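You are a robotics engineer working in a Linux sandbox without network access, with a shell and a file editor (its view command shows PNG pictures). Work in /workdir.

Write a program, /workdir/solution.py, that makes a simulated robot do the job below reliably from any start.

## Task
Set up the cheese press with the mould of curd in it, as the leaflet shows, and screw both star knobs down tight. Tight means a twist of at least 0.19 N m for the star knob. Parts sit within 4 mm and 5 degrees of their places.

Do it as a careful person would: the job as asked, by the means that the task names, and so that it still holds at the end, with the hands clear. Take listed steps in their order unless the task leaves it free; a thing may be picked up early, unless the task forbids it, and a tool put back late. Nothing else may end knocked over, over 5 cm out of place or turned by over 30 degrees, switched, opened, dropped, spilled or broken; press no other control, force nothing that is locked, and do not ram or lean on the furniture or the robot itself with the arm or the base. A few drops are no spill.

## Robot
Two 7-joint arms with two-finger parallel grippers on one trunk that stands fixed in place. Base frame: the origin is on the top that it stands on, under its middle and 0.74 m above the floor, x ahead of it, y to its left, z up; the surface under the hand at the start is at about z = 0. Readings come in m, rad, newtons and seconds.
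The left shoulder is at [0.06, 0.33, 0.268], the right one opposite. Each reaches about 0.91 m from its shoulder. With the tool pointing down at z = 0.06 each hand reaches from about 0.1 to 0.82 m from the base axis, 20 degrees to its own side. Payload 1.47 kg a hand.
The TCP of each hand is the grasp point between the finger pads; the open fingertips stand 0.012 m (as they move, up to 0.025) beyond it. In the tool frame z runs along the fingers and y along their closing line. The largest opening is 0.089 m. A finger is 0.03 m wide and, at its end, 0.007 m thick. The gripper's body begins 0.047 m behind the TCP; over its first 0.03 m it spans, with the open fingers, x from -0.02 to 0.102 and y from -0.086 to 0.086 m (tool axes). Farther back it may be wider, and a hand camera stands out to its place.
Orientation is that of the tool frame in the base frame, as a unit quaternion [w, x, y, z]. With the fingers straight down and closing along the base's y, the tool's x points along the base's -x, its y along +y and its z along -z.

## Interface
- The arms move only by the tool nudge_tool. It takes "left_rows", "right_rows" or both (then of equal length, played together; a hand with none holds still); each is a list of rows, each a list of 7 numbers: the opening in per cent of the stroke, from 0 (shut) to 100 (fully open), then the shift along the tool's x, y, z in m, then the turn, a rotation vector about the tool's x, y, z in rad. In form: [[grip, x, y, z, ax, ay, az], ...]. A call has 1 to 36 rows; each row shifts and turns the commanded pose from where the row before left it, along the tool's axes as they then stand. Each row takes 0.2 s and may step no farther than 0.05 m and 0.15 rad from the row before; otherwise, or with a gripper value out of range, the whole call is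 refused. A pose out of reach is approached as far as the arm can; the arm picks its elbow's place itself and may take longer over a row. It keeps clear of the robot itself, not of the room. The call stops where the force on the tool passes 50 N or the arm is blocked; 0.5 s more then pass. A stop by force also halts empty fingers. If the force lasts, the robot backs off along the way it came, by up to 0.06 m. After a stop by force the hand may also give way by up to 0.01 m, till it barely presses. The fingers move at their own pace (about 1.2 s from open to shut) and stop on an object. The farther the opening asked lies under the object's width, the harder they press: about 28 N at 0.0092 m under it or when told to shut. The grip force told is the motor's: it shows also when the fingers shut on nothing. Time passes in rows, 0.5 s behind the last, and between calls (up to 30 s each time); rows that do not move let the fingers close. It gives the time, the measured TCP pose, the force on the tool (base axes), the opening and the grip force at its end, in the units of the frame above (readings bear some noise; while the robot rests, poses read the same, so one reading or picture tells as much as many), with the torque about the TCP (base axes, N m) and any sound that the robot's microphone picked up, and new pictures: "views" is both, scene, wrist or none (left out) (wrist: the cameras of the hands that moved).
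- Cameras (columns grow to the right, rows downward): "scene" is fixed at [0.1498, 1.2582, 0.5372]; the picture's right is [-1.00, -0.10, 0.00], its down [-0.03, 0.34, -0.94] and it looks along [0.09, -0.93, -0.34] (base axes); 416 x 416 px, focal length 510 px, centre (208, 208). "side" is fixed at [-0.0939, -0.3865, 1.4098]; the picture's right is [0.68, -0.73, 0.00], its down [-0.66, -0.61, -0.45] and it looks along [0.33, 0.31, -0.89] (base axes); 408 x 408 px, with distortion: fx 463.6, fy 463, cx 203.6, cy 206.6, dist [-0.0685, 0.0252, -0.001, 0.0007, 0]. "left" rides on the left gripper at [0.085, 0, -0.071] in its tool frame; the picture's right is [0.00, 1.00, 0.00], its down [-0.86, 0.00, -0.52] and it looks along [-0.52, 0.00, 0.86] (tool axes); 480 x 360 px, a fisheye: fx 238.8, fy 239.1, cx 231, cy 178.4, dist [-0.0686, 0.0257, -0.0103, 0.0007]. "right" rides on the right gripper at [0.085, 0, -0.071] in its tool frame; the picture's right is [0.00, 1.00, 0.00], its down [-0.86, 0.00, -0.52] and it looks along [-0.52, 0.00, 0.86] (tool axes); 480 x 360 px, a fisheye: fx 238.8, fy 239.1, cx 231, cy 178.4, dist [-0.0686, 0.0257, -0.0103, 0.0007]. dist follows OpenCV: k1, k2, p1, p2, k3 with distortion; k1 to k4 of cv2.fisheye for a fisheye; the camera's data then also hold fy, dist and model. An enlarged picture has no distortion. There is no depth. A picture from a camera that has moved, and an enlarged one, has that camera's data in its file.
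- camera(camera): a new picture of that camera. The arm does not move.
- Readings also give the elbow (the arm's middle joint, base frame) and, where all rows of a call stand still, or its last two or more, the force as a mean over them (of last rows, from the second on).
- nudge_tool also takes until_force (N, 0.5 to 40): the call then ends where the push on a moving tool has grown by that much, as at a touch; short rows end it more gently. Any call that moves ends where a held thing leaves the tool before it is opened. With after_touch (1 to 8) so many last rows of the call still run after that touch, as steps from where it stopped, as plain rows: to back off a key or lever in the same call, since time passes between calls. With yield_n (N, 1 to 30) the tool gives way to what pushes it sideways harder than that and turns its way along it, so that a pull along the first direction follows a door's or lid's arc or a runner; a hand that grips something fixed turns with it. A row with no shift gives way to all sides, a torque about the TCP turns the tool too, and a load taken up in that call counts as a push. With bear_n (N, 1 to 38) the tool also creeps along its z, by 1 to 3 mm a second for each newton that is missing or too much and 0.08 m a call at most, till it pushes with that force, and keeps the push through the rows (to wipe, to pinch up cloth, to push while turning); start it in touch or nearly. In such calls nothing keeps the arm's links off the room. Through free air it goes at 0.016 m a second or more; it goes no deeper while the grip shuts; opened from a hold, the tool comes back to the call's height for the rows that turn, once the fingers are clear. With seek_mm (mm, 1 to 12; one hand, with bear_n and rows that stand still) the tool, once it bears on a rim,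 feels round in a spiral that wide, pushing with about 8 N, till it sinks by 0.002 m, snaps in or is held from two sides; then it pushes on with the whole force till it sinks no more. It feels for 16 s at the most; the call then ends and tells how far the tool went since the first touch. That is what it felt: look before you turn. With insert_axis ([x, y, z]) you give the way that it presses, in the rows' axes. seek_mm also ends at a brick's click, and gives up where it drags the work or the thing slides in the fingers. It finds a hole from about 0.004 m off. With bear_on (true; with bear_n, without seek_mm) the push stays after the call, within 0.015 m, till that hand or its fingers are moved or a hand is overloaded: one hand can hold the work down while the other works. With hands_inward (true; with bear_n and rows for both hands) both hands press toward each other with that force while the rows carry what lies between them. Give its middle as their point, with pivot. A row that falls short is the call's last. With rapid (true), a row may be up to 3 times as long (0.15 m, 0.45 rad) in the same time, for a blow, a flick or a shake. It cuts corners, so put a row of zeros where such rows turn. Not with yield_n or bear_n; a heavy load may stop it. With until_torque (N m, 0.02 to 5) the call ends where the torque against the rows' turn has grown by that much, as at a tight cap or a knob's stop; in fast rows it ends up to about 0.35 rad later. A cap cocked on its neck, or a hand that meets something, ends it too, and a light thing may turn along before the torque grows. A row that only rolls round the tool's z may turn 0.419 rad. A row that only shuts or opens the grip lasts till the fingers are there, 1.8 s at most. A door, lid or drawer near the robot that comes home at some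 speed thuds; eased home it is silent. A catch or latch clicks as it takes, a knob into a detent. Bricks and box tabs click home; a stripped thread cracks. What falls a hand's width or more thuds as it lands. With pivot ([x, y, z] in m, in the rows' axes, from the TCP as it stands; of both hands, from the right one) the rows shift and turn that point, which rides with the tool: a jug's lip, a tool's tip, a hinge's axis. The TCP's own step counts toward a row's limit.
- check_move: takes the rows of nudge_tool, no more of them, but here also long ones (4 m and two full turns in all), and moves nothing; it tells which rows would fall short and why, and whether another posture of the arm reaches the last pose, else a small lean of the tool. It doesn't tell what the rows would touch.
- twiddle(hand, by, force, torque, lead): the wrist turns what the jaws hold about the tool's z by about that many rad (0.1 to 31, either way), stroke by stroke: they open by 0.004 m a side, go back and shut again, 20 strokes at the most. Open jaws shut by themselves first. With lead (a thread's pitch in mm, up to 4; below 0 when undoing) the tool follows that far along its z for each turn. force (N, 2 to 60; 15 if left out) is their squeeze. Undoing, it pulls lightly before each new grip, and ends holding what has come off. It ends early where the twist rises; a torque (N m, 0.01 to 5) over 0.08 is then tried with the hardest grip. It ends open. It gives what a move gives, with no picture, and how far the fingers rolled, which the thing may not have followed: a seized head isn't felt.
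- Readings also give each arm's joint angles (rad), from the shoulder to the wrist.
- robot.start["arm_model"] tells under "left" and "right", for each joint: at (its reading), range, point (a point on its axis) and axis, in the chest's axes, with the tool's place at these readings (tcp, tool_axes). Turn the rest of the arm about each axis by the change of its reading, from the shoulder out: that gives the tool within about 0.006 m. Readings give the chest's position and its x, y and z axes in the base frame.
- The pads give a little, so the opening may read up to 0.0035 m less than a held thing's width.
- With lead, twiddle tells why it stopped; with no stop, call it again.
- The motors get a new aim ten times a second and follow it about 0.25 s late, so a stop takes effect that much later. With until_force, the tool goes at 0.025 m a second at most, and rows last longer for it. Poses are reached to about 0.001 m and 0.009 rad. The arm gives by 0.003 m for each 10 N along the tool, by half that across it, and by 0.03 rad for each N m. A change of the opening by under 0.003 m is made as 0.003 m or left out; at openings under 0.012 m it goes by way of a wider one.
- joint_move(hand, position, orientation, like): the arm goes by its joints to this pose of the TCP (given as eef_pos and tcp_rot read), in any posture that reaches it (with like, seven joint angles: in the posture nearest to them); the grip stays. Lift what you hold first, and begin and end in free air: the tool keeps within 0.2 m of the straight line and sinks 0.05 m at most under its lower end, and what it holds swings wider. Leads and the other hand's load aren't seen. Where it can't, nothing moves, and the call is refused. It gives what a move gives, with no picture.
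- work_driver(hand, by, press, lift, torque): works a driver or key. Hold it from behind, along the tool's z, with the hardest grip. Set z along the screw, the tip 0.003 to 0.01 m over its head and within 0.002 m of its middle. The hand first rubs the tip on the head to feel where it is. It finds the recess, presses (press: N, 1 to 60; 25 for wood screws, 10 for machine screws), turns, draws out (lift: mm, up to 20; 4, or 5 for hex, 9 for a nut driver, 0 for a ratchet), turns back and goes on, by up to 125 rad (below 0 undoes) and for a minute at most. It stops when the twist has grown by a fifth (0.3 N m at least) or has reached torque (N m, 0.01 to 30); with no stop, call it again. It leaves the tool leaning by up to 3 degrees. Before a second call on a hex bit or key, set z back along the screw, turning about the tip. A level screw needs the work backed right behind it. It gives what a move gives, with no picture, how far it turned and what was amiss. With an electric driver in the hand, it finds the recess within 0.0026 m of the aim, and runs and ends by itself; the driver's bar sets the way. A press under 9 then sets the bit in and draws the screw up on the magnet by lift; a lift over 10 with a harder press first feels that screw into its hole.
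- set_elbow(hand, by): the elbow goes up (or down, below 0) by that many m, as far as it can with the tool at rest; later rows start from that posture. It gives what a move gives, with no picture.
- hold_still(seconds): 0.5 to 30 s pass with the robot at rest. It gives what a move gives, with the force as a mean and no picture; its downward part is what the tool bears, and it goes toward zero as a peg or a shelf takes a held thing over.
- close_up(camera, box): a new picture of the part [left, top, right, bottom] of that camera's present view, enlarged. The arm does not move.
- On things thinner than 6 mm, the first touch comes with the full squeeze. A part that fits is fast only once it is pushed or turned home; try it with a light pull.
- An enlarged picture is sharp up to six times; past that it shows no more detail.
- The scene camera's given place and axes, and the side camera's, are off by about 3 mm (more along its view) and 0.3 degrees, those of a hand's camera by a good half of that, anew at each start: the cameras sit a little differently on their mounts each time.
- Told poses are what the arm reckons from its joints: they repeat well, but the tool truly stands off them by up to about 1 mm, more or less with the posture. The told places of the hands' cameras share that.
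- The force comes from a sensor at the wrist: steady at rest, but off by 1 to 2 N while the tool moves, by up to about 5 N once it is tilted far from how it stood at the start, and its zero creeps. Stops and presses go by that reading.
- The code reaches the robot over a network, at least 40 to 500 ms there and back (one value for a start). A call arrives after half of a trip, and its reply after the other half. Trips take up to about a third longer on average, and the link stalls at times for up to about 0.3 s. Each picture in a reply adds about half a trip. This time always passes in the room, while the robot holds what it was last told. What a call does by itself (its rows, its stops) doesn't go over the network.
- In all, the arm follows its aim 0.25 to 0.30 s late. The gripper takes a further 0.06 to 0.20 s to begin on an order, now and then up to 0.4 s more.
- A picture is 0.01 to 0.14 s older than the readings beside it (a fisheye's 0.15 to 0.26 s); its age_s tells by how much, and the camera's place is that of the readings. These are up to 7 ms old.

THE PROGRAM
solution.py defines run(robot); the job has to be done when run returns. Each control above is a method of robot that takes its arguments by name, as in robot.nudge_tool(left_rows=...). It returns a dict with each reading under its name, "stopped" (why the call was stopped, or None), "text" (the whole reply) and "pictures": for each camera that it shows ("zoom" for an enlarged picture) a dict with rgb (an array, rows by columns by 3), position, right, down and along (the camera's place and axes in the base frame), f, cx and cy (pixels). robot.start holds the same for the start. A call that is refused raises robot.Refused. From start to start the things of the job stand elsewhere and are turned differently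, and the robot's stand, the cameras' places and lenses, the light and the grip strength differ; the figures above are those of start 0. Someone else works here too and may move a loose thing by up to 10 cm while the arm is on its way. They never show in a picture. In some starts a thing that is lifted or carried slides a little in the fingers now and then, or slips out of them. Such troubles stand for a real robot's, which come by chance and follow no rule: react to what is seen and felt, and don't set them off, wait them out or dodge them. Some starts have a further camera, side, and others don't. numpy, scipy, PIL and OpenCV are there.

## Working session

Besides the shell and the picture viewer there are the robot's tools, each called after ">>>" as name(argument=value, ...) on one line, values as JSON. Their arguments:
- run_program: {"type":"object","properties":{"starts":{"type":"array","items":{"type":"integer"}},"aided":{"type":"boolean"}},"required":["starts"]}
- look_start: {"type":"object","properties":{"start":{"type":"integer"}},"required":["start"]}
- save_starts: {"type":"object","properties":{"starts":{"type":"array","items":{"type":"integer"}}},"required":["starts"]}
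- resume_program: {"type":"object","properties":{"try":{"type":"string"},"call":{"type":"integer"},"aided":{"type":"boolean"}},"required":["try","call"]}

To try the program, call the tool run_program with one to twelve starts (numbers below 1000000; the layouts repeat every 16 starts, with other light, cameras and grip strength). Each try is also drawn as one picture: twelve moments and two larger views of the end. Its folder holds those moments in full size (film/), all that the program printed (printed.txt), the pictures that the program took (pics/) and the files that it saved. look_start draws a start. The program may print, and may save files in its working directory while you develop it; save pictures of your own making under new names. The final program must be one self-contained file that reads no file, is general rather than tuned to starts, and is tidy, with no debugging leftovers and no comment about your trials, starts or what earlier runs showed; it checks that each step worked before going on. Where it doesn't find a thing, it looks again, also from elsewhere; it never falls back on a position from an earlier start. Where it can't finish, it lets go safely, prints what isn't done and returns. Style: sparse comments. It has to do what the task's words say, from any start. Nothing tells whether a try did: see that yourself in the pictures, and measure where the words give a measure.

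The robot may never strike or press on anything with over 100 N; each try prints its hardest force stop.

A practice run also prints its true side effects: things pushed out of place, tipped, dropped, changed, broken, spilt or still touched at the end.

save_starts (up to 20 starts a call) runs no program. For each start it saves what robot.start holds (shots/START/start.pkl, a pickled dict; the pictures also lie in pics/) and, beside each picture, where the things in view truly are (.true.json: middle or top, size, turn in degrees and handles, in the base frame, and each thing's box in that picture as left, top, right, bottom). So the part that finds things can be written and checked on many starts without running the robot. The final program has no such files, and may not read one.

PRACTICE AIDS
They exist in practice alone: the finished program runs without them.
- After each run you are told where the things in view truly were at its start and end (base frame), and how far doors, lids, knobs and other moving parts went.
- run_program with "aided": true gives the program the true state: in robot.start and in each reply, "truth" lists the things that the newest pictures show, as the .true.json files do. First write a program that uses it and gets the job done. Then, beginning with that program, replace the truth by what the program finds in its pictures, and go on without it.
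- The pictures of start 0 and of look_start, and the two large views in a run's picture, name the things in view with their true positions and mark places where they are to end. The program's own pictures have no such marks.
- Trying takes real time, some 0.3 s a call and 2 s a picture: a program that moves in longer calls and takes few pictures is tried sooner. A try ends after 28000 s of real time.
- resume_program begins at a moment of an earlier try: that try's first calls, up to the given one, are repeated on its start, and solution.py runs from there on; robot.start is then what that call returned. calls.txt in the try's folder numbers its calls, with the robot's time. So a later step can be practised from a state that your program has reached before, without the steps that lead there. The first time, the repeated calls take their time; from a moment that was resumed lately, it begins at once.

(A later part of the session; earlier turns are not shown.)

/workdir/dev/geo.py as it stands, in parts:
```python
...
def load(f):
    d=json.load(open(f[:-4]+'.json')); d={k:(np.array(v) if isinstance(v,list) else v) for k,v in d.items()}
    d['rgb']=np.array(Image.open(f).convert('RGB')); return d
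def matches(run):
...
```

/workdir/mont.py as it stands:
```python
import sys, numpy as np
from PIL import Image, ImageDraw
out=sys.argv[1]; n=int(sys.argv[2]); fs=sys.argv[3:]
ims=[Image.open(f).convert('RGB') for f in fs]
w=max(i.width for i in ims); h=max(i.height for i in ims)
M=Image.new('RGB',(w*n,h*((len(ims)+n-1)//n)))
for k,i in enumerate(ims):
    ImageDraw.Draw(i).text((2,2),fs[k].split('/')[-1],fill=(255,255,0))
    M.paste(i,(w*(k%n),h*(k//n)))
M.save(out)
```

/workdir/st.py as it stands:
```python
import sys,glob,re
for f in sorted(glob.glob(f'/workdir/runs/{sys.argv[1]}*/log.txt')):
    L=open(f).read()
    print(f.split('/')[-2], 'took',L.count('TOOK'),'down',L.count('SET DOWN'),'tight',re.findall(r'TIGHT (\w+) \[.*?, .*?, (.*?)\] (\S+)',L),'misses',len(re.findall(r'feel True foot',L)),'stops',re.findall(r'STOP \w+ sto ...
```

```bash
cd /workdir; python st.py 040; grep -n -B12 -A6 "TROUBLE" runs/040_start120/log.txt | cut -c1-230 | head -60; echo ======; grep -v "match.*0\.[0-5][0-9] \[" runs/040_start123/log.txt | awk '/FITTED pusher/{f=1} f{print} /FITTED press bar/{exit}' | cut -c1-210 | grep -v "settle\|breed" | head -150
```

```text
040_start120 took 15 down 4 tight [('True', '0.29', '-0.01'), ('True', '0.28', '-0.01')] misses 12 stops []
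040_start121 took 18 down 4 tight [('True', '0.31', '0.0'), ('True', '0.32', '0.0')] misses 9 stops []
040_start122 took 15 down 3 tight [('True', '0.31', '-0.01'), ('True', '0.31', '-0.01')] misses 10 stops []
040_start123 took 15 down 4 tight [('True', '0.28', '-0.01'), ('True', '0.3', '0.0')] misses 35 stops []
040_start124 took 14 down 3 tight [('True', '0.33', '0.0'), ('True', '0.32', '0.01')] misses 9 stops []
040_start125 took 16 down 5 tight [('True', '0.28', '-0.02'), ('True', '0.28', '-0.02')] misses 13 stops []
040_start126 took 13 down 2 tight [('True', '0.31', '0.01'), ('True', '0.28', '-0.01')] misses 9 stops []
040_start128 took 14 down 3 tight [('True', '0.3', '0.0'), ('True', '0.33', '0.01')] misses 9 stops []
040_start129 took 15 down 2 tight [('True', '0.34', '0.02'), ('True', '0.33', '0.01')] misses 8 stops []
040_start131 took 14 down 3 tight [('True', '0.32', '0.01'), ('True', '0.32', '0.03')] misses 7 stops []
040_start143 took 12 down 1 tight [('True', '0.28', '-0.01'), ('True', '0.28', '-0.01')] misses 32 stops []
040_start146 took 15 down 3 tight [('True', '0.31', '0.0'), ('True', '0.32', '0.0')] misses 20 stops []
41-[99 130s] HUNTED star knob [146.83  48.04   0.    20.82   0.  ] axis [0. 0. 1.] seated False
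42-[102 138s] match 17 post 0.90 [365.67 -43.11   0.   151.61   0.  ] d [0.43 0.91 0.  ]
43-[105 140s] match 18 post 0.94 [365.43 -43.38   0.   151.61   0.  ] d [-0.24 -0.27  0.  ]
44-[108 144s] match 19 post 1.00 [366.17 -43.93   0.   151.61   0.  ] d [ 0.74 -0.55  0.  ]
45-[111 146s] match 20 post 0.91 [365.86 -43.69   0.   151.61   0.  ] d [-0.31  0.24  0.  ]
46-[114 148s] match 21 post 0.96 [366.16 -43.89   0.   151.61   0.  ] d [ 0.3 -0.2  0. ]
47-[117 152s] match 22 post 0.87 [366.23 -43.07   0.   151.61   0.  ] d [0.07 0.82 0.  ]
48-[120 154s] match 23 post 1.00 [366.18 -43.17   0.   151.61   0.  ] d [-0.05 -0.1   0.  ]
49-[120 154s] mount left [-0.2805 -0.1862 -0.1156] [-3.7028  0.8118 -0.8169]
50-[124 158s] match 24 whey dish 0.90 [346.75 153.55   0.   -26.8    0.  ] d [0.11 3.78 0.  ]
51-[126 161s] settle err [-0.2 -0.1  0.2] rot [ 1. -3.  0.] F [-0.3  0.5  0.3] w 0.0172 gf 0.0
52-[127 163s] feel True foot [371.3  207.3   48.9  -24.71   0.26] err [-0.1 -0.2 -0.1] rot [ 1. -3.  0.] F [-0.6  0.7  0.6] w 0.0172 gf 0.1
53:[127 163s] TROUBLE the fingers meet something at the whey dish
54-Mishap: the fingers meet something at the whey dish
55-[133 170s] breed 25 whey dish 1 [0.82 0.81 0.81 0.81] [0.95] [404.47 145.28   0.24 115.01   6.79] axis [-0.11  0.03  0.99] 1.4s
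56-[134 170s] breed 26 whey dish 1 [0.85 0.79 0.74 0.73] [0.85] [400.19 144.61   4.24 122.17   3.64] axis [-0.04  0.05  1.  ] 0.7s
57-[137 176s] breed 27 whey dish 2 [0.76 0.75 0.75 0.72] [0.92, 0.79] [399.8  145.84   0.56 124.93   2.18] axis [-0.03  0.02  1.  ] 1.4s
58-[137 176s] breed 28 whey dish 2 [0.73] [0.92, 0.81] [399.21 146.17   0.   125.57   0.  ] axis [-0. -0.  1.] 0.5s
59-[137 176s] HUNTED whey dish [399.21 146.17   0.   125.57   0.  ] axis [0. 0. 1.] seated False
======
[199 323s] === FITTED pusher block [359.09  59.01  98.   -12.21   0.  ] rel base [-0. -0. 98.]
[205 338s] match 72 press bar 1.00 [130.73  71.89   0.    96.74   0.  ] d [-1.69  3.66  0.  ]
[208 344s] feel True foot [135.1   39.1   32.2  -83.27   0.26] err [ 0.5 -0.   0.2] rot [ 4. -1. -0.] F [0.9 0.3 1.3] w 0.0536 gf 0.4
[208 344s] TROUBLE the fingers meet something at the press bar
Mishap: the fingers meet something at the press bar
[214 354s] unwind left [ 1.162 -0.476  0.028  1.937  0.01   1.681 -0.012]
[223 363s] HUNTED press bar [174.87 169.67   4.4   97.2    6.51] axis [ 0.0418 -0.1054  0.9936] seated False
[230 378s] feel False foot [171.5  195.2   36.4   96.68  16.52] err [-1.   0.1  0.5] rot [ 1.  5. -2.] F [ 0.  -0.1  0.1] w 0.0541 gf 0.2
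[231 379s] fingers 0.024 err [-0.5 -0.3  0.7] rot [-3. -2. -2.] F [-0.5 -0.1  1.6] w 0.0361 gf 27.6
[232 382s] TOOK left press bar lean 10 held [-33.246  -0.     23.902] q [ 0.4   -0.565  0.738  3.005  0.354  0.89   2.431]
[233 382s] route left press bar to [305.58 345.03  69.26 148.35   9.83] (26, [71, 90, 130, 190, 250, 246, 186, 126, 74])
[236 388s] held True [-33.185    0.3674  31.8751] axis [ 0.0822  0.0003 -0.9966] err [ 0.2 -0.   0.4] rot [-1. -1. -1.] F [-0.1  0.1 -0.6] w 0.0361 gf 28.0
[239 392s] feel True foot [329.48 329.98   8.9  149.21   0.17] err [-0.6  0.1  0.7] rot [-2.  1. -0.] F [ 0.4  0.  -0.7] w 0.0361 gf 28.1
[240 394s] fingers 0.044 err [-0.6  0.1  0.7] rot [-2.  1. -0.] F [ 0.3 -0.2  0.4] w 0.0444 gf 0.0
[241 397s] SET DOWN [306.7  343.2  103.4  148.53   4.64] [-0.227 -0.555  0.23   2.911  0.103  0.845  2.487]
[247 407s] feel False foot [369.7  302.    27.1  -30.6    0.11] err [-0.1  0.3 -0.2] rot [ 1.  2. -2.] F [ 0.5 -0.2  0.2] w 0.0545 gf 0.0
[248 408s] fingers 0.024 err [-0.2  0.4 -0.2] rot [-4. -5. -2.] F [0.4 0.2 0.3] w 0.0361 gf 28.4
[249 410s] TOOK left press bar lean 0 held [-32.7355   0.      26.894 ] q [ 0.578 -0.154 -0.525  2.819 -0.168  0.456 -0.325]
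[250 410s] route left press bar to [421.44 -86.05 276.89  92.87   0.  ] (32, [66, 147, 215, 240, 264, 264, 264, 265])
[252 418s] match 87 post 0.97 [363.4  -27.92   0.    92.87   0.  ] d [-0.1   0.96  0.  ]
[253 418s] route left press bar to [412.62  89.73 276.89  92.87   0.  ] (10, [276, 276, 276, 276, 276, 276, 276, 276, 276, 276])
[255 420s] match 88 post 0.99 [354.73 147.98   0.    92.87   0.  ] d [0.04 1.08 0.  ]
[256 420s] match 92 press bar 0.61 [413.59  59.2  239.74 -87.06   3.6 ] d [ 1.69  0.06 -0.02]
[256 420s] held True [-31.2635   0.0888  36.1558] axis [-0.0734  0.0004 -0.9973] err [-0.4  0.4 -0.3] rot [-4. -2.  1.] F [ 0.8  0.1 -1.2] w 0.0361 gf 27.8
[260 427s] feel True foot [359.37  60.04 222.09 -87.35   0.08] err [ 0.3  0.  -0.1] rot [ 1.  0. -2.] F [0.1 0.2 0.8] w 0.0361 gf 28.3
[261 427s] held True [-30.9119   0.3447  36.3577] axis [-0.0755  0.0007 -0.9971] err [ 0.3  0.  -0.1] rot [ 1.  0. -2.] F [0.1 0.2 0.8] w 0.0361 gf 28.3
[264 432s] feel True foot [358.45  59.04 221.43 -87.02   0.44] err [ 0.3 -0.2 -0.1] rot [ 8. -0.  3.] F [ 0.4  0.1 -0.9] w 0.0361 gf 28.3
[265 432s] held True [-30.6534   0.4491  36.8946] axis [-0.0866  0.0007 -0.9962] err [ 0.3 -0.2 -0.1] rot [ 8. -0.  3.] F [ 0.4  0.1 -0.9] w 0.0361 gf 28.3
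[268 437s] feel True foot [358.8   61.67 220.35 -86.91   0.45] err [0.4 0.1 0.2] rot [7. 3. 5.] F [ 0.3  0.3 -0.3] w 0.0361 gf 27.9
[269 437s] held True [-30.5433   0.425   37.1103] axis [-0.0942  0.0007 -0.9956] err [0.4 0.1 0.2] rot [7. 3. 5.] F [ 0.3  0.3 -0.3] w 0.0361 gf 27.9
[272 441s] feel True foot [360.52  59.18 220.41 -86.82   0.54] err [ 0.  -0.2  0.2] rot [9. 0. 6.] F [ 0.2 -0.1 -0.1] w 0.0361 gf 27.6
[273 441s] held True [-30.4258   0.4688  37.2046] axis [-0.0994  0.0008 -0.995 ] err [ 0.  -0.2  0.2] rot [9. 0. 6.] F [ 0.2 -0.1 -0.1] w 0.0361 gf 27.6
[276 446s] feel True foot [360.2   61.54 221.04 -87.17   0.14] err [-0.2  0.1  0.1] rot [ 2. -1.  0.] F [ 0.5 -0.2 -0.6] w 0.0361 gf 27.7
[277 446s] held True [-30.3114   0.433   37.3744] axis [-0.105   0.0007 -0.9945] err [-0.2  0.1  0.1] rot [ 2. -1.  0.] F [ 0.5 -0.2 -0.6] w 0.0361 gf 27.7
[280 450s] feel True foot [357.2   60.88 220.2  -87.22   0.39] err [ 0.   0.2 -0.1] rot [ 6.  3. -1.] F [ 0.7  0.1 -1.1] w 0.0361 gf 28.2
[281 450s] held True [-30.0575   0.5125  37.8209] axis [-0.1164  0.0007 -0.9932] err [ 0.   0.2 -0.1] rot [ 6.  3. -1.] F [ 0.7  0.1 -1.1] w 0.0361 gf 28.2
[284 455s] feel True foot [359.07  57.91 219.02 -87.09   0.52] err [ 0.1 -0.4  0.1] rot [9. 0. 2.] F [ 0.6 -0.2 -0.9] w 0.0361 gf 27.6
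[285 455s] held True [-29.3639   0.6285  38.727 ] axis [-0.1358  0.0005 -0.9907] err [ 0.1 -0.4  0.1] rot [9. 0. 2.] F [ 0.6 -0.2 -0.9] w 0.0361 gf 27.6
[288 460s] feel True foot [358.74  56.77 218.97 -87.13   0.23] err [-0.1 -0.1  0.2] rot [ 2. -4.  1.] F [ 0.4 -0.5  0.5] w 0.0361 gf 28.0
[289 460s] held True [-29.0133   0.7005  39.1282] axis [-0.1439  0.0005 -0.9896] err [-0.1 -0.1  0.2] rot [ 2. -4.  1.] F [ 0.4 -0.5  0.5] w 0.0361 gf 28.0
[292 464s] feel True foot [360.8   57.97 218.1  -87.17   0.14] err [0.3 0.2 0.1] rot [1. 2. 0.] F [ 0.5 -0.1 -0.7] w 0.0361 gf 28.0
[293 464s] held True [-28.0803   0.1288  36.6958] axis [-0.1853 -0.0016 -0.9827] err [0.3 0.2 0.1] rot [1. 2. 0.] F [ 0.5 -0.1 -0.7] w 0.0361 gf 28.0
[296 469s] feel True foot [358.18  58.43 221.07 -86.91   0.31] err [ 0.  -0.3 -0.1] rot [ 5. -2.  5.] F [ 0.  -0.4  1.2] w 0.0361 gf 28.4
[297 469s] held True [-27.2799  -0.341   37.7554] axis [-0.2074 -0.0015 -0.9783] err [ 0.  -0.3 -0.1] rot [ 5. -2.  5.] F [ 0.  -0.4  1.2] w 0.0361 gf 28.4
[300 474s] feel True foot [359.05  59.82 220.21 -86.88   0.36] err [ 0.  -0.3 -0.1] rot [6. 1. 5.] F [ 0.  -0.5  1. ] w 0.0361 gf 27.9
[301 474s] held True [-26.5228  -0.4933  38.4884] axis [-0.2271 -0.0023 -0.9739] err [ 0.  -0.3 -0.1] rot [6. 1. 5.] F [ 0.  -0.5  1. ] w 0.0361 gf 27.9
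[304 478s] feel True foot [357.38  57.18 220.11 -87.1    0.05] err [ 0.1 -0.2  0.2] rot [1. 0. 1.] F [ 0.2 -0.4  1.6] w 0.0361 gf 28.1
[305 478s] match 174 press bar 0.60 [357.37  58.   219.8  -86.83   1.75] d [0.86 0.05 0.11]
[305 478s] match 175 press bar 0.62 [357.35  58.98 219.73 -86.85   1.59] d [ 0.7   0.07 -4.91]
[305 478s] held True [-25.7046  -0.5489  39.0446] axis [-0.2494 -0.0021 -0.9684] err [ 0.1 -0.2  0.2] rot [1. 0. 1.] F [ 0.2 -0.4  1.6] w 0.0361 gf 28.1
[308 483s] feel True foot [361.26  56.07 220.02 -87.     0.22] err [ 0.8 -0.4  0. ] rot [ 2. -3.  3.] F [ 0.4  0.  -0.4] w 0.0361 gf 27.8
[309 483s] match 181 press bar 0.65 [361.52  56.88 219.99 -86.48   1.43] d [ 0.71  0.41 -0.2 ]
[309 483s] held True [-25.1703  -0.5407  39.3186] axis [-0.2624 -0.0013 -0.965 ] err [ 0.8 -0.4  0. ] rot [ 2. -3.  3.] F [ 0.4  0.  -0.4] w 0.0361 gf 27.8
[312 487s] feel True foot [361.41  58.77 220.51 -86.92   0.15] err [-0.1  0.1 -0.1] rot [ 2. -2.  5.] F [ 0.6 -0.6 -0.7] w 0.0361 gf 27.6
[313 487s] match 187 press bar 0.64 [361.66  59.19 220.59 -86.6    0.74] d [ 0.34  0.35 -0.2 ]
[313 487s] match 188 press bar 0.63 [361.68  59.46 220.83 -86.52   0.9 ] d [ 0.54  0.39 -0.5 ]
[313 487s] held True [-24.826   -0.1918  39.1152] axis [-0.2727  0.0005 -0.9621] err [-0.1  0.1 -0.1] rot [ 2. -2.  5.] F [ 0.6 -0.6 -0.7] w 0.0361 gf 27.6
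[316 492s] feel True foot [358.85  55.41 220.51 -87.1    0.09] err [ 0.3 -0.3  0.1] rot [ 1. -1.  1.] F [ 0.8 -0.4 -0.6] w 0.0361 gf 28.3
[317 492s] match 194 press bar 0.61 [359.13  55.83 220.18 -86.97   0.87] d [0.47 0.27 0.2 ]
[317 492s] match 195 press bar 0.63 [359.03  55.9  220.24 -87.02   0.99] d [0.53 0.18 0.12]
[317 492s] held True [-24.352    0.0822  39.3192] axis [-0.2863  0.001  -0.9581] err [ 0.3 -0.3  0.1] rot [ 1. -1.  1.] F [ 0.8 -0.4 -0.6] w 0.0361 gf 28.3
[320 497s] feel True foot [360.35  60.17 220.48 -86.9    0.27] err [-0.1 -0.2 -0.1] rot [ 4. -3.  5.] F [ 0.2 -0.6  0.4] w 0.0361 gf 27.5
[321 497s] match 201 press bar 0.63 [360.34  60.54 220.31 -86.93   0.74] d [0.33 0.05 0.01]
[321 497s] match 202 press bar 0.63 [360.32  60.62 220.37 -86.93   0.79] d [ 0.38  0.03 -0.06]
[321 497s] held True [-24.0237   0.1362  39.3327] axis [-0.293   0.0013 -0.9561] err [-0.1 -0.2 -0.1] rot [ 4. -3.  5.] F [ 0.2 -0.6  0.4] w 0.0361 gf 27.5
[324 502s] feel True foot [358.31  55.96 220.12 -86.96   0.21] err [ 0.9 -0.2 -0.2] rot [3. 1. 4.] F [0.3 0.4 1.8] w 0.0361 gf 28.0
[325 502s] match 208 press bar 0.61 [358.25  56.34 219.9  -87.03   1.03] d [0.45 0.   0.11]
[325 502s] match 209 press bar 0.63 [358.2   56.46 219.99 -87.03   1.09] d [ 0.54 -0.04 -0.01]
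[325 502s] held True [-23.5696   0.1402  39.4379] axis [-0.3073  0.0013 -0.9516] err [ 0.9 -0.2 -0.2] rot [3. 1. 4.] F [0.3 0.4 1.8] w 0.0361 gf 28.0
[328 506s] feel True foot [357.91  60.17 219.93 -87.01   0.35] err [ 0.4 -0.1 -0.2] rot [ 6. -3.  3.] F [ 0.1 -0.2  1.8] w 0.0361 gf 27.8
[329 506s] match 215 press bar 0.63 [357.85  60.49 219.74 -87.03   1.  ] d [ 0.34 -0.01  0.06]
[329 506s] match 216 press bar 0.65 [357.82  60.59 219.81 -87.02   1.06] d [ 0.42 -0.03 -0.03]
[329 506s] held True [-23.2312   0.1296  39.5003] axis [-0.3178  0.0013 -0.9481] err [ 0.4 -0.1 -0.2] rot [ 6. -3.  3.] F [ 0.1 -0.2  1.8] w 0.0361 gf 27.8
[332 511s] feel True foot [356.98  58.89 219.9  -86.91   0.3 ] err [0.4 0.  0.2] rot [ 4. -3.  5.] F [ 0.7 -0.1  0.7] w 0.0361 gf 28.2
[333 511s] match 222 press bar 0.61 [356.92  59.22 219.77 -86.97   0.93] d [ 0.4  -0.01  0.04]
[333 511s] match 223 press bar 0.62 [356.89  59.34 219.84 -86.97   0.99] d [ 0.48 -0.03 -0.06]
[333 511s] held True [-22.8334   0.1239  39.5413] axis [-0.33    0.0012 -0.944 ] err [0.4 0.  0.2] rot [ 4. -3.  5.] F [ 0.7 -0.1  0.7] w 0.0361 gf 28.2
[336 516s] feel True foot [362.06  58.05 220.08 -86.83   0.46] err [0.1 0.2 0.1] rot [ 7. -4.  6.] F [0.4 0.1 0.9] w 0.0361 gf 28.4
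[337 516s] match 229 press bar 0.61 [361.99  58.35 219.97 -86.86   0.96] d [ 0.29  0.01 -0.01]
[337 516s] match 230 press bar 0.61 [361.98  58.44 220.02 -86.86   1.01] d [ 0.36 -0.01 -0.08]
[337 516s] held True [-22.5443   0.1292  39.5334] axis [-0.3385  0.0013 -0.941 ] err [0.1 0.2 0.1] rot [ 7. -4.  6.] F [0.4 0.1 0.9] w 0.0361 gf 28.4
[340 521s] feel True foot [360.5   58.38 220.29 -87.19   0.08] err [ 0.4 -0.  -0.1] rot [ 1.  0. -0.] F [ 0.5 -0.1  0.7] w 0.0361 gf 28.3
[341 521s] match 236 press bar 0.61 [360.42  58.72 220.03 -87.3    0.88] d [ 0.37 -0.03  0.11]
[341 521s] match 237 press bar 0.61 [360.4   58.81 220.08 -87.29   0.93] d [ 0.44 -0.05  0.03]
[341 521s] held True [-22.1722   0.0945  39.6409] axis [-0.3509  0.0011 -0.9364] err [ 0.4 -0.  -0.1] rot [ 1.  0. -0.] F [ 0.5 -0.1  0.7] w 0.0361 gf 28.3
[344 526s] feel True foot [360.9   55.76 220.35 -87.14   0.18] err [0.5 0.2 0. ] rot [3. 1. 1.] F [ 0.3 -0.3  1.6] w 0.0361 gf 27.7
[345 526s] match 243 press bar 0.61 [360.72  56.01 220.28 -87.3    0.79] d [ 0.32 -0.03  0.01]
[345 526s] match 244 press bar 0.61 [360.69  56.12 220.34 -87.31   0.83] d [ 0.41 -0.06 -0.08]
[345 526s] held True [-21.8483   0.0624  39.6459] axis [-0.362   0.001  -0.9322] err [0.5 0.2 0. ] rot [3. 1. 1.] F [ 0.3 -0.3  1.6] w 0.0361 gf 27.7
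[348 530s] feel True foot [356.31  56.98 220.38 -87.15   0.11] err [ 0.2 -0.1  0.2] rot [ 2. -0.  1.] F [ 0.8 -0.6  0.9] w 0.0361 gf 28.4
[349 530s] match 250 press bar 0.61 [356.22  57.29 220.15 -87.26   0.78] d [ 0.36 -0.    0.09]
[349 530s] match 251 press bar 0.62 [356.2   57.36 220.18 -87.26   0.84] d [ 0.42 -0.02  0.04]
[349 530s] held True [-21.4893   0.0596  39.7402] axis [-0.3726  0.0009 -0.928 ] err [ 0.2 -0.1  0.2] rot [ 2. -0.  1.] F [ 0.8 -0.6  0.9] w 0.0361 gf 28.4
[352 535s] feel True foot [358.66  59.51 220.17 -87.2    0.47] err [-0.1  0.2 -0.2] rot [ 8. -3. -0.] F [ 0.7 -0.4  1. ] w 0.0361 gf 27.7
[353 535s] match 257 press bar 0.62 [358.58  59.69 220.2  -87.28   0.71] d [ 0.21  0.01 -0.06]
[353 535s] held True [-21.2788   0.0683  39.6755] axis [-0.3783  0.001  -0.9257] err [-0.1  0.2 -0.2] rot [ 8. -3. -0.] F [ 0.7 -0.4  1. ] w 0.0361 gf 27.7
[355 538s] TROUBLE the press bar does not go into its place
Mishap: the press bar does not go into its place
[358 541s] route left press bar to [367.06 356.05  68.69 131.25  22.23] (22, [268, 265, 257, 230, 190, 150, 113, 78, 78, 73, 73])
[361 546s] match 264 press bar 0.62 [389.56 331.15  40.4  -48.67   0.11] d [ 0.15 -0.09 -0.07]
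[361 546s] match 265 press bar 0.62 [389.53 331.17  40.41 -48.68   0.11] d [ 0.18 -0.1  -0.1 ]
[361 546s] held True [-21.128   -0.0182  39.6058] axis [-0.3785  0.0006 -0.9256] err [-0.2  0.8  0.2] rot [-2. -2.  0.] F [ 0.7 -0.3 -0.6] w 0.0361 gf 27.2
[365 554s] feel True foot [390.34 330.54  -0.19 -48.46   0.23] err [0.4 0.3 0. ] rot [2. 3. 2.] F [ 0.4 -0.4  1.9] w 0.0361 gf 28.1
[366 555s] fingers 0.044 err [ 0.3  0.3 -0.1] rot [-3. -4.  2.] F [ 0.6 -0.2  0.6] w 0.0437 gf 0.0
[367 558s] SET DOWN [352.   373.    83.6  131.35  22.5 ] [-0.03  -0.421 -0.297  2.967  0.541  0.475  1.51 ]
[372 561s] match 271 press bar 1.00 [381.52 340.6    0.   -48.6    0.  ] d [-8.48 10.6   0.  ]
[374 565s] feel False foot [359.8  365.4   27.2  131.33   0.34] err [ 0.1  0.  -0.1] rot [-2. -5. -1.] F [ 0.7 -0.2  0.1] w 0.0536 gf 0.1
[375 566s] fingers 0.024 err [-0.1  0.   0. ] rot [-2. -5. -1.] F [ 0.4 -0.4  0. ] w 0.0361 gf 27.8
[376 568s] TOOK left press bar lean 0 held [-32.9497   0.      27.4807] q [-0.297 -0.162  0.194  2.847  0.079  0.452  2.115]
[377 568s] route left press bar to [305.46  29.25 277.48 -87.13   0.  ] (45, [59, 73, 77, 77, 81, 181, 264, 264, 264])
[380 579s] match 272 post 0.94 [362.84 -27.71   0.    92.87   0.  ] d [-0.55  0.21  0.  ]
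[381 579s] route left press bar to [296.79 205.15 277.48 -87.13   0.  ] (11, [277, 277, 277, 277, 277, 277, 277, 277, 277, 277, 277])
[383 582s] match 273 post 0.93 [354.88 148.05   0.    92.87   0.  ] d [0.15 0.06 0.  ]
[384 582s] match 274 press bar 0.92 [294.47 238.37 249.32  93.13   0.35] d [-0.15 -0.06  0.34]
[384 582s] match 275 press bar 0.92 [294.48 238.43 249.23  93.14   0.34] d [-0.2  -0.07  0.43]
[384 582s] match 276 press bar 0.92 [294.48 238.5  249.09  93.13   0.34] d [-0.3  -0.09 -4.43]
[384 582s] match 277 press bar 0.92 [294.47 238.59 248.95  93.13   0.35] d [-0.4  -0.1  -9.29]
[384 582s] held True [-33.0968  -0.0636  27.8244] axis [-0.006   0.0025 -1.    ] err [-0.5  0.  -0.3] rot [ 4. -4.  4.] F [ 0.5 -0.1 -1.1] w 0.0361 gf 28.3
[390 605s] feel False foot [358.35  60.48 149.72  92.81   0.14] err [-0.3  0.4  0.8] rot [-2.  2.  4.] F [ 0.6 -0.4 -0.1] w 0.0361 gf 27.8
[391 607s] fingers 0.044 err [-0.3  0.4  0.8] rot [-2.  2.  4.] F [ 0.6 -0.7  0.1] w 0.0444 gf 0.1
[393 609s] match 281 press bar 0.78 [358.32  60.75 150.    92.67   0.  ] d [-0.54  0.58  0.  ]
[393 609s] === FITTED press bar [358.86  60.17 150.    92.6    0.  ] rel base [  1.1667   0.1737 150.    ]
```

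```bash
cd /workdir && grep "^\[256 \|^\[236 " runs/040_start123/log.txt | cut -c1-200; cd runs/040_start123; python ../../mont.py /tmp/m.png 3 ov_089.jpg ov_092.jpg ov_174.jpg ov_257.jpg ov_274.jpg ov_072.jpg; cd ..; grep -c "feel True" 040_start143/log.txt; grep "feel True\|FITTED" 040_start143/log.txt | cut -c1-150; grep "feel True\|FITTED" 040_start146/log.txt | cut -c1-150
```

```text
[236 388s] match 79 press bar 0.25 [329.95 329.3   40.06 148.21   0.5 ] d [-0.2  -0.63  0.49]
[236 388s] match 80 press bar 0.29 [328.52 331.1   35.59 148.7    6.47] d [1.17 0.14 5.27]
[236 388s] match 81 press bar 0.37 [329.18 330.96  32.74 149.02   5.1 ] d [0.91 0.37 3.05]
[236 388s] match 82 press bar 0.32 [328.49 332.14  26.28 149.29   5.85] d [1.85 1.01 4.69]
[236 388s] match 83 press bar 0.33 [328.98 332.13  23.51 149.23   4.55] d [1.82 1.26 2.42]
[236 388s] match 84 press bar 0.30 [329.69 332.04  20.64 149.15   3.21] d [1.54 1.56 0.21]
[236 388s] match 85 press bar 0.25 [334.24 328.6   20.24 148.71   6.77] d [-3.28  1.03 -5.29]
[236 388s] held True [-33.185    0.3674  31.8751] axis [ 0.0822  0.0003 -0.9966] err [ 0.2 -0.   0.4] rot [-1. -1. -1.] F [-0.1  0.1 -0.6] w 0.0361 gf 28.0
[256 420s] match 89 press bar 0.36 [412.5   57.83 247.97 -87.19   1.05] d [ 0.38 -1.1   1.76]
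[256 420s] match 90 press bar 0.44 [413.19  58.92 243.26 -86.43   5.82] d [ 1.45 -0.35  6.46]
[256 420s] match 91 press bar 0.53 [413.64  58.95 240.46 -86.92   4.  ] d [1.45 0.09 4.26]
[256 420s] match 92 press bar 0.61 [413.59  59.2  239.74 -87.06   3.6 ] d [ 1.69  0.06 -0.02]
[256 420s] match 93 press bar 0.44 [414.67  58.51 236.37 -87.24   1.56] d [ 0.94  1.11 -1.64]
[256 420s] match 94 press bar 0.41 [413.4   56.67 229.2  -87.25   2.61] d [-0.82 -0.25  0.53]
[256 420s] match 95 press bar 0.46 [413.46  55.77 227.32 -87.25   3.74] d [-1.74 -0.24 -2.59]
[256 420s] held True [-31.2635   0.0888  36.1558] axis [-0.0734  0.0004 -0.9973] err [-0.4  0.4 -0.3] rot [-4. -2.  1.] F [ 0.8  0.1 -1.2] w 0.0361 gf 27.8
32
[88 115s] === FITTED whey dish [418.84 148.79  30.   -48.33   0.  ] rel base [-0. -0. 30.]
[104 144s] feel True foot [419.06 148.97  34.26  11.59   0.21] err [-0.   0.   0.1] rot [ 2. -3. -1.] F [-0.2 -0.5 -3. ] w 0.0048 gf 27.0
[107 149s] === FITTED curd mould [418.84 148.79  34.    11.65   0.  ] rel base [-0. -0. 34.]
[128 188s] === FITTED follower disc [418.84 148.79  84.   -33.05   0.  ] rel base [-0. -0. 84.]
[145 214s] feel True foot [270.19  59.69   0.47  21.88   0.12] err [ 0.3 -0.1 -0.2] rot [-1.  2.  1.] F [-0.1  0.   0.2] w 0.0496 gf 27.8
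[162 248s] feel True foot [419.66 148.56  98.45  71.65   0.09] err [ 0.8 -0.2  0. ] rot [-1. -1.  1.] F [-0.2 -0.2  0.4] w 0.0496 gf 27.6
[165 252s] === FITTED pusher block [418.84 148.79  98.    71.6    0.  ] rel base [-0. -0. 98.]
[185 285s] feel True foot [419.83 147.65 192.46 -48.49   0.1 ] err [ 0.5 -1.3 -0.2] rot [ 1.  1. -3.] F [-0.1 -0.2 -0.9] w 0.036 gf 27.8
[189 291s] feel True foot [419.87 148.97 187.57 -48.36   0.2 ] err [ 0.6 -0.8 -0.2] rot [-3. -2. -1.] F [-0.2 -0.4 -1.1] w 0.036 gf 27.8
[193 296s] feel True foot [419.25 149.66 183.58 -48.08   0.1 ] err [ 0.5 -1.2  0.1] rot [-1.  2.  4.] F [ 0.2 -0.8 -1.3] w 0.036 gf 28.0
[197 301s] feel True foot [419.42 149.7  183.45 -48.24   0.43] err [ 0.6 -1.8  0.2] rot [-6. -4.  1.] F [ 0.7 -3.2 -1.9] w 0.036 gf 28.0
[201 305s] feel True foot [418.93 149.65 187.96 -48.41   0.12] err [ 1.  -0.8  2. ] rot [-0.  2. -2.] F [ 0.2 -0.6 -0.8] w 0.036 gf 27.3
[205 312s] feel True foot [419.23 149.8  176.13 -47.94   0.31] err [-0.4 -1.2  0.1] rot [-2.  5.  6.] F [-0.8 -3.2 -1.7] w 0.036 gf 27.4
[209 316s] feel True foot [419.25 149.85 178.33 -48.06   0.19] err [-0.5 -2.  -0. ] rot [-0.  3.  4.] F [-0.4 -1.3 -0.8] w 0.036 gf 28.1
[213 325s] feel True foot [419.82 149.34 158.32 -47.9    0.17] err [-1.  -1.5 -0.1] rot [-1.  3.  7.] F [-0.8 -1.2 -0.4] w 0.036 gf 28.1
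[217 329s] feel True foot [419.68 149.79 160.42 -47.97   0.16] err [-1.1 -1.6 -0. ] rot [-1.  3.  6.] F [-2.  -2.7 -1.1] w 0.036 gf 27.8
[221 333s] feel True foot [420.51 148.53 163.06 -47.98   0.14] err [-1.  -1.4  0.6] rot [1. 2. 5.] F [-0.8 -1.3 -0.5] w 0.036 gf 28.0
[225 339s] feel True foot [419.44 149.66 153.96 -47.87   0.36] err [-0.1 -1.7  0. ] rot [1. 6. 7.] F [ 1.3 -1.8 -1.7] w 0.036 gf 27.6
[229 344s] feel True foot [419.48 149.78 155.71 -47.98   0.25] err [-0.3 -2.  -0.4] rot [-0.  4.  5.] F [ 1.9 -4.1 -2.8] w 0.036 gf 27.9
[233 348s] feel True foot [419.39 149.85 157.1  -47.88   0.37] err [-1.1 -0.9 -0.1] rot [1. 6. 7.] F [-0.8 -3.4 -2.1] w 0.036 gf 27.5
[237 352s] feel True foot [419.34 150.01 160.65 -47.88   0.27] err [ 0.8 -1.2  1.4] rot [0. 5. 7.] F [-0.6 -1.5 -0.4] w 0.036 gf 28.1
[241 356s] feel True foot [419.58 149.63 162.7  -47.88   0.4 ] err [-1.  -1.9  0. ] rot [1. 7. 7.] F [-1.7 -2.5 -1. ] w 0.036 gf 27.8
[245 361s] feel True foot [419.37 149.78 164.42 -47.98   0.36] err [ 0.5 -2.3  0.1] rot [-1.  6.  5.] F [-0.3 -1.3 -1.4] w 0.036 gf 28.1
[249 366s] feel True foot [420.92 148.35 159.5  -47.87   0.35] err [-0.  -1.4 -0.3] rot [-1.  6.  7.] F [-0.7 -0.7 -1. ] w 0.036 gf 27.6
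[253 371s] feel True foot [418.73 149.21 155.18 -48.02   0.28] err [ 0.8 -1.5  0.1] rot [0. 5. 5.] F [ 3.6 -3.6 -2.1] w 0.036 gf 27.5
[257 376s] feel True foot [419.47 149.7  157.46 -47.95   0.32] err [-0.4 -2.8  0.2] rot [-2.  5.  6.] F [ 1.3 -1.7 -1.6] w 0.036 gf 27.8
[261 380s] feel True foot [420.72 148.5  156.47 -47.9    0.45] err [-0.8 -2.4 -0. ] rot [-0.  8.  7.] F [-2.  -2.5 -0.8] w 0.036 gf 28.0
[265 385s] feel True foot [419.69 149.73 159.46 -47.91   0.48] err [ 1.5 -1.8  1.1] rot [-8. -1.  7.] F [ 1.9 -4.2 -2.5] w 0.036 gf 27.5
[269 389s] feel True foot [419.69 149.55 162.63 -47.9    0.87] err [ 0.7 -2.7  1.1] rot [-15.  -1.   7.] F [ 0.2 -1.2 -1.2] w 0.036 gf 28.1
[273 394s] feel True foot [420.33 148.8  161.4  -48.     0.84] err [-0.9 -3.3 -0.4] rot [-15.  -0.   5.] F [-0.7 -0.9 -1.2] w 0.036 gf 28.2
[277 400s] feel True foot [418.71 148.98 150.54 -47.99   0.41] err [-0.5 -2.6 -0.3] rot [-7.  1.  5.] F [-0.1 -0.7  0.1] w 0.036 gf 27.6
[280 404s] === FITTED press bar [419.36 152.01 150.   -48.29   0.  ] rel base [  2.0535  -2.5233 150.    ]
[304 450s] === FITTED press spring [477.61  83.72 168.    87.05   0.  ] rel base [-87.6793  -0.5062 168.    ]
[322 484s] feel True foot [361.37 214.16 192.24 -63.12   0.06] err [ 0.5 -0.4  0.1] rot [ 0. -1.  5.] F [-0.5 -0.3  0.5] w 0.0216 gf 27.9
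[329 497s] === FITTED press spring [359.87 215.31 168.   -63.38   0.  ] rel base [ 88.8905  -0.2984 168.    ]
[367 554s] === FITTED thrust washer [477.53  83.71 204.    71.62   0.  ] rel base [-87.8098  -0.2344 204.    ]
[390 601s] === FITTED thrust washer [360.58 214.33 204.    41.8    0.  ] rel base [ 87.5107   0.0299 204.    ]
[409 629s] feel True foot [477.35  83.58 221.72 176.94   0.11] err [0.  0.1 0.2] rot [0. 2. 1.] F [-0.8  0.3 -0.8] w 0.0372 gf 28.1
[411 638s] feel True foot [ 477.17   83.27  221.   -109.89    0.05] err [-0.2 -0.2 -0. ] rot [ 0. -1. -5.] F [ 0.   0.3 -0.4] w 0.0372 gf 27.1
[413 641s] === FITTED star knob [ 477.37   83.6   221.   -110.12    0.  ] rel base [-87.7853  -0.0509 220.9998]
[483 760s] feel True foot [360.61 214.06 222.54  41.97   0.12] err [-0.1 -0.3  0. ] rot [1. 1. 5.] F [-0.4  0.1 -0.9] w 0.0372 gf 28.3
[485 765s] feel True foot [ 359.77  214.27  221.5  -104.57    0.23] err [-1.1 -0.1 -0. ] rot [ 0. -4. -4.] F [-0.7 -0.7  0.1] w 0.0372 gf 28.0
[487 768s] === FITTED star knob [ 360.8   214.33  221.5  -104.57    0.  ] rel base [ 87.3671  -0.1355 221.4996]
[92 128s] === FITTED whey dish [417.82 -51.03  30.   -46.9    0.  ] rel base [ 0.  0. 30.]
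[135 201s] feel True foot [416.65 -51.19  34.99  73.1    0.08] err [-0.4  0.2  0.1] rot [-1. -1.  2.] F [-0.1  0.3 -2.3] w 0.0044 gf 26.9
[138 205s] === FITTED curd mould [417.06 -51.26  34.    73.     0.  ] rel base [ 0.  0. 34.]
[159 253s] feel True foot [418.03 -51.38  84.36 -76.83   0.11] err [ 0.2 -0.3 -0.1] rot [-2. -1. -4.] F [-0.3  0.1  0.9] w 0.0177 gf 27.9
[162 258s] === FITTED follower disc [417.82 -51.03  84.   -76.56   0.  ] rel base [ 0.4463 -0.661  84.    ]
[185 308s] feel True foot [417.42 -51.79  98.24  58.29   0.03] err [ 0.4 -0.5 -0.2] rot [0. 0. 3.] F [-0.3  0.1  0.7] w 0.0496 gf 28.0
[188 312s] === FITTED pusher block [417.06 -51.26  98.    58.14   0.  ] rel base [ 0.  0. 98.]
[211 354s] feel True foot [417.07 -51.98 181.49  73.34   0.6 ] err [-0.  -0.4 -0.1] rot [-10.   3.   4.] F [1.2 0.9 1.5] w 0.036 gf 27.6
[215 360s] feel True foot [417.23 -51.44 180.24  73.31   0.27] err [-0.2 -0.9  0.1] rot [-4.  2.  4.] F [-0.8 -2.6 -1.3] w 0.036 gf 28.2
[219 365s] feel True foot [416.15 -50.8  178.62  73.37   0.23] err [0.3 0.1 0. ] rot [-3.  3.  5.] F [-0.2 -0.6 -0.8] w 0.036 gf 28.0
[223 370s] feel True foot [415.88 -50.49 180.94  72.97   0.25] err [ 1.   0.4 -0.1] rot [ 2. -4. -2.] F [ 3.7 -0.7 -1.3] w 0.036 gf 27.8
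[227 378s] feel True foot [415.35 -51.67 161.87  72.91   0.36] err [-0.7  0.5  0.1] rot [-1. -6. -3.] F [ 3.3  2.6 -2.6] w 0.036 gf 27.6
[231 383s] feel True foot [415.62 -51.93 162.74  73.03   0.34] err [-1.1  0.8 -0.1] rot [ 2. -6. -1.] F [ 2.7  2.8 -2.4] w 0.036 gf 28.2
[235 388s] feel True foot [415.57 -52.22 165.89  73.13   0.5 ] err [0.  0.7 1.1] rot [ 3. -8.  1.] F [ 4.2  5.1 -3.6] w 0.036 gf 27.7
[239 395s] feel True foot [416.33 -51.57 158.64  73.52   0.48] err [-1.2 -0.2  0.1] rot [ 7. -4.  7.] F [ 0.4  2.8 -1.1] w 0.036 gf 28.0
[243 400s] feel True foot [417.28 -52.   156.52  73.25   0.08] err [-1.1 -0.5  0.1] rot [-1.  0.  3.] F [ 0.5  3.4 -2.4] w 0.036 gf 26.9
[247 406s] feel True foot [417.5  -50.94 150.68  73.08   0.26] err [ 0.3 -0.7  0.2] rot [-4.  2. -0.] F [-0.7  0.6  0.1] w 0.036 gf 27.7
[250 411s] === FITTED press bar [417.2  -50.08 150.    73.1    0.  ] rel base [  1.1713   0.2098 150.    ]
[279 473s] === FITTED press spring [ 392.22 -135.23  168.    -16.77    0.  ] rel base [-87.562   -0.4412 168.    ]
[293 495s] feel True foot [299.81 209.69   0.05  -0.99   0.22] err [-0.2 -0.3 -0.1] rot [3. 1. 3.] F [-0.1 -0.2  0. ] w 0.0204 gf 27.2
[315 538s] === FITTED press spring [442.71  33.26 168.   -47.02   0.  ] rel base [ 88.3278  -0.1696 168.    ]
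[359 603s] feel True foot [ 329.83 -359.97    0.21 -148.17    0.26] err [-0.   0.1 -0.2] rot [-1.  2. -3.] F [-1.   0.3 -0.3] w 0.0296 gf 27.9
[385 644s] === FITTED thrust washer [ 391.68 -135.26  204.    -91.72    0.  ] rel base [-87.7487   0.0661 204.    ]
[401 668s] feel True foot [180.88 -90.03   1.6    3.9    6.02] err [ 0.6 -0.4  0.1] rot [ 2. -2. -3.] F [-1.2  0.1 -0.4] w 0.0299 gf 27.7
[421 702s] === FITTED thrust washer [ 442.28   32.93  204.   -136.78    0.  ] rel base [ 87.8893   0.1404 204.    ]
[440 733s] feel True foot [ 391.47 -135.7   221.69   43.07    0.15] err [-0.2  0.   0.2] rot [-1.  2. -3.] F [-0.1  0.3 -0.4] w 0.0372 gf 28.2
[442 741s] feel True foot [ 391.96 -135.82  221.3  -173.1     0.22] err [ 0.1 -0.1 -0. ] rot [-1. -4. -3.] F [-0.4  0.3 -0.8] w 0.0372 gf 27.9
[444 743s] === FITTED star knob [ 391.75 -135.66  221.3  -173.42    0.  ] rel base [-88.1085  -0.1112 221.2999]
[506 883s] feel True foot [442.3   33.08 221.67 163.09   0.19] err [-0.3 -0.6  0.1] rot [-1.  3. -2.] F [-0.7 -0.9  0.8] w 0.0372 gf 27.7
[508 893s] feel True foot [ 442.7    33.06  220.7  -120.91    0.18] err [ 0.  -0.6 -0. ] rot [-3. -0.  1.] F [-0.6 -0.2  0.2] w 0.0372 gf 28.3
[510 896s] === FITTED star knob [ 442.63   33.59  220.7  -120.91    0.  ] rel base [ 88.6255   0.004  220.6999]
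```

View /tmp/m.png

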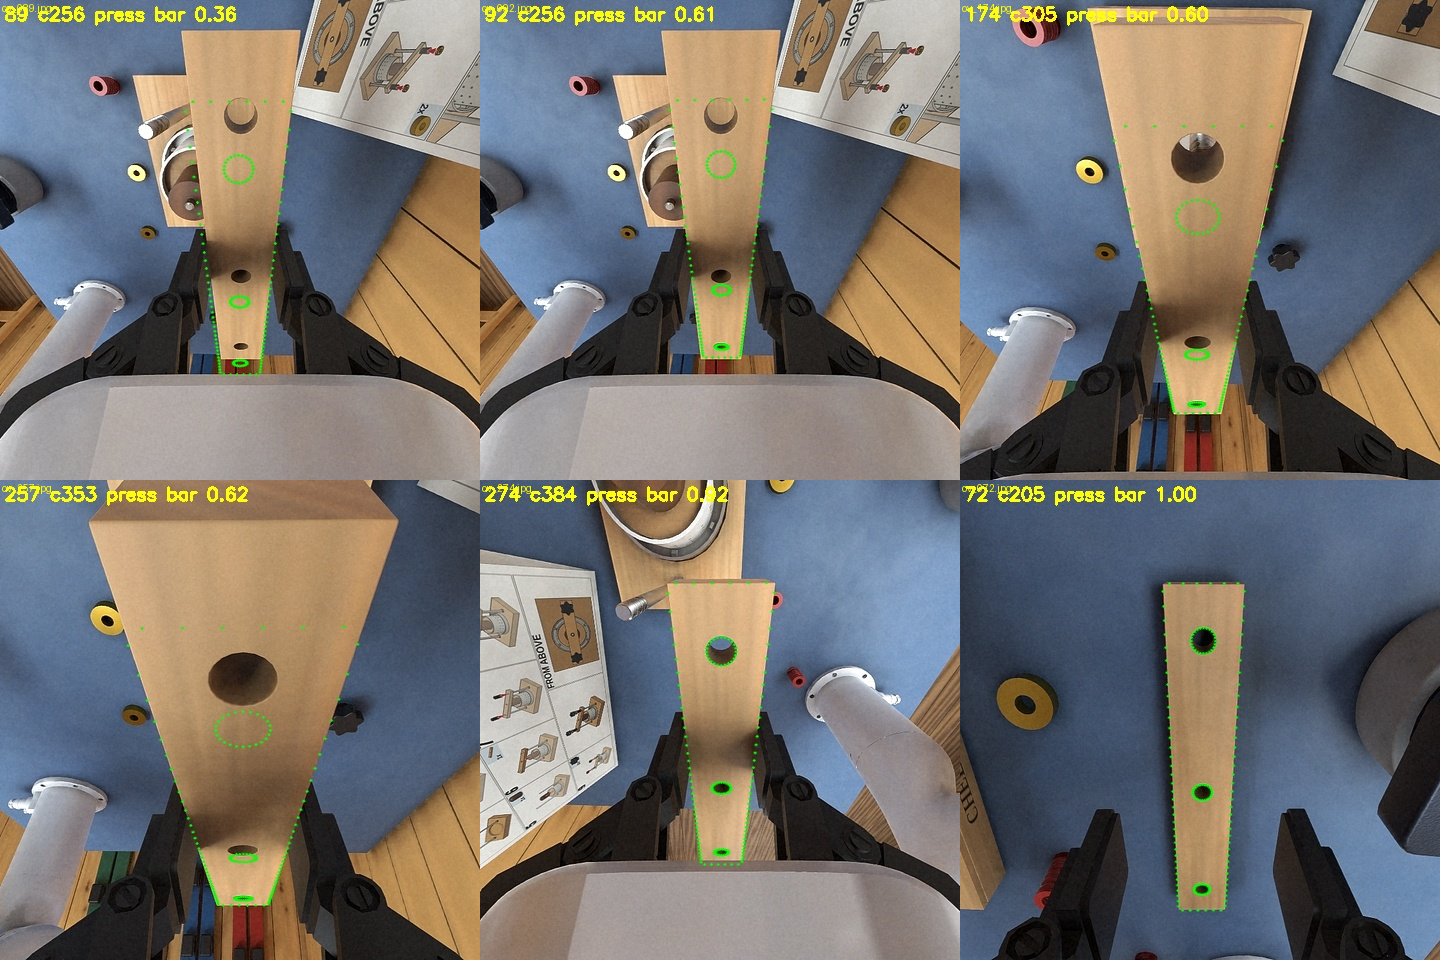

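```bash
cd /workdir && cat > /tmp/s.py <<'E'
import glob,pickle,collections,numpy as np,re
T=collections.defaultdict(list);H=collections.defaultdict(list)
for r in sorted(glob.glob('/workdir/runs/0[34]*/matches.pkl')):
    if int(r.split('/')[-2][:3])<34: continue
    M=pickle.load(open(r,'rb')); name=r.split('/')[-2]
    held=collections.defaultdict(list)
    for m in M:
        if m['tool'] is None and m['spans'][0]==0.012 and m['spans'][5] in (0.06,np.pi/6,0.0) : T[m['kind']].append((round(float(m['share']),2),name[-3:],m['n']))
        if m['tool'] is not None: held[m['call'],m['kind']].append((round(float(m['share']),2),name[-3:],m['n']))
    for (c,k),v in held.items(): H[k].append(max(v))
for n,D in (('take',T),('held',H)):
    for k,v in D.items(): 
        v=sorted(v)
        if k=='press bar' and n=='held': v=[x for x in v if x[1]!='123']
        print(n,k,len(v),'med',v[len(v)//2][0],v[:7])
E
python /tmp/s.py
```

```text
take thrust washer 159 med 1.0 [(0.35, '131', 5), (0.47, '116', 6), (0.64, '115', 7), (0.74, '131', 9), (0.99, '130', 3), (1.0, '103', 1), (1.0, '103', 2)]
take star knob 141 med 0.84 [(0.27, '104', 11), (0.43, '120', 12), (0.44, '131', 13), (0.56, '109', 172), (0.58, '128', 163), (0.59, '112', 171), (0.62, '109', 177)]
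take pusher block 83 med 0.96 [(0.31, '116', 12), (0.34, '121', 4), (0.36, '117', 5), (0.4, '105', 4), (0.4, '105', 9), (0.4, '111', 7), (0.51, '108', 2)]
take follower disc 78 med 0.96 [(0.78, '104', 43), (0.83, '118', 57), (0.88, '126', 47), (0.89, '110', 38), (0.89, '122', 46), (0.9, '104', 9), (0.9, '113', 45)]
take whey dish 78 med 0.88 [(0.35, '105', 10), (0.36, '115', 11), (0.39, '121', 9), (0.41, '123', 3), (0.41, '130', 6), (0.43, '116', 10), (0.45, '127', 3)]
take curd mould 67 med 0.89 [(0.02, '119', 40), (0.41, '118', 10), (0.43, '115', 8), (0.69, '112', 3), (0.7, '131', 10), (0.72, '129', 7), (0.77, '105', 35)]
take press spring 176 med 1.0 [(0.1, '113', 110), (0.28, '111', 12), (0.29, '106', 6), (0.3, '114', 3), (0.33, '109', 6), (0.33, '129', 9), (0.35, '128', 8)]
take press bar 38 med 1.0 [(0.48, '123', 86), (1.0, '103', 48), (1.0, '104', 53), (1.0, '105', 49), (1.0, '106', 81), (1.0, '107', 71), (1.0, '108', 83)]
held whey dish 32 med 0.75 [(0.68, '112', 34), (0.7, '106', 24), (0.7, '110', 23), (0.7, '112', 44), (0.7, '113', 24), (0.71, '119', 27), (0.72, '105', 26)]
held curd mould 31 med 0.78 [(0.73, '108', 39), (0.74, '109', 37), (0.74, '116', 42), (0.75, '110', 31), (0.75, '117', 39), (0.76, '112', 55), (0.76, '119', 46)]
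held follower disc 45 med 0.78 [(0.69, '127', 43), (0.7, '116', 51), (0.72, '124', 46), (0.73, '109', 45), (0.73, '128', 49), (0.74, '126', 50), (0.74, '130', 54)]
held pusher block 41 med 0.81 [(0.64, '117', 63), (0.69, '124', 53), (0.71, '106', 75), (0.74, '112', 80), (0.76, '111', 52), (0.76, '117', 70), (0.76, '123', 64)]
held press bar 73 med 0.83 [(0.56, '146', 103), (0.56, '146', 110), (0.57, '146', 123), (0.57, '146', 130), (0.59, '146', 115), (0.6, '146', 89), (0.61, '146', 75)]
held press spring 113 med 0.88 [(0.71, '120', 93), (0.79, '112', 119), (0.79, '130', 92), (0.79, '146', 159), (0.8, '121', 89), (0.81, '105', 65), (0.81, '127', 41)]
held thrust washer 83 med 0.89 [(0.75, '125', 160), (0.81, '106', 161), (0.81, '143', 274), (0.82, '112', 156), (0.82, '127', 84), (0.84, '113', 142), (0.84, '122', 119)]
held star knob 75 med 0.73 [(0.58, '106', 179), (0.65, '103', 87), (0.65, '105', 112), (0.65, '122', 154), (0.66, '118', 159), (0.66, '126', 140), (0.66, '128', 167)]
```

```bash
cd /workdir/runs/040_start146; grep "press bar" log.txt | head -14 | cut -c1-170; python ../../mont.py /tmp/m.png 3 ov_075.jpg ov_089.jpg ov_110.jpg ../040_start143/ov_0{75,90}.jpg ../040_start123/ov_086.jpg
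```

```text
[13 19s] match 2 press bar 1.00 [212.04 -52.98   0.    94.12   0.  ] d [ 0.39 -1.2   0.  ]
[192 316s] match 63 press bar 1.00 [214.76 -50.98   0.    93.79   0.  ] d [2.72 2.   0.  ]
[196 324s] TOOK right press bar lean 0 held [-33.1006  -0.      26.6481] q [-0.593  0.161  1.653  2.681 -0.347  0.497 -0.269]
[197 324s] route right press bar to [ 427.02 -208.84  276.65   73.23    0.  ] (24, [58, 71, 71, 80, 140, 200, 260, 264])
[201 332s] route right press bar to [477.8  -40.32 276.65  73.23   0.  ] (10, [276, 276, 276, 276, 276, 276, 276, 276, 276, 276])
[204 335s] match 66 press bar 0.76 [467.75 -72.02 249.32  73.18   0.25] d [-0.16 -0.47  0.04]
[204 335s] match 67 press bar 0.76 [467.73 -72.06 249.29  73.18   0.29] d [-0.21 -0.47  0.07]
[204 335s] match 68 press bar 0.76 [467.69 -72.2  249.13  73.18   0.39] d [-0.35 -0.48 -4.77]
[204 335s] match 69 press bar 0.58 [466.93 -70.56 242.68  72.49   3.33] d [ 1.   -1.68 -3.31]
[204 335s] match 70 press bar 0.41 [470.91 -69.89 235.83  74.48   7.05] d [ 2.79  1.95 -1.47]
[204 335s] match 71 press bar 0.24 [466.88 -76.16 236.29  73.48   8.34] d [-4.38 -0.12 -6.92]
[204 335s] match 72 press bar 0.19 [467.95 -75.61 229.28  73.65   6.98] d [-3.54  0.75 -4.91]
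[212 354s] match 73 press bar 0.58 [416.98 -52.21 183.41  73.54   2.28] d [-0.27 -0.   -1.94]
[212 354s] match 74 press bar 0.61 [416.89 -52.48 184.36  73.45   4.96] d [-0.57 -0.02 -2.89]
```

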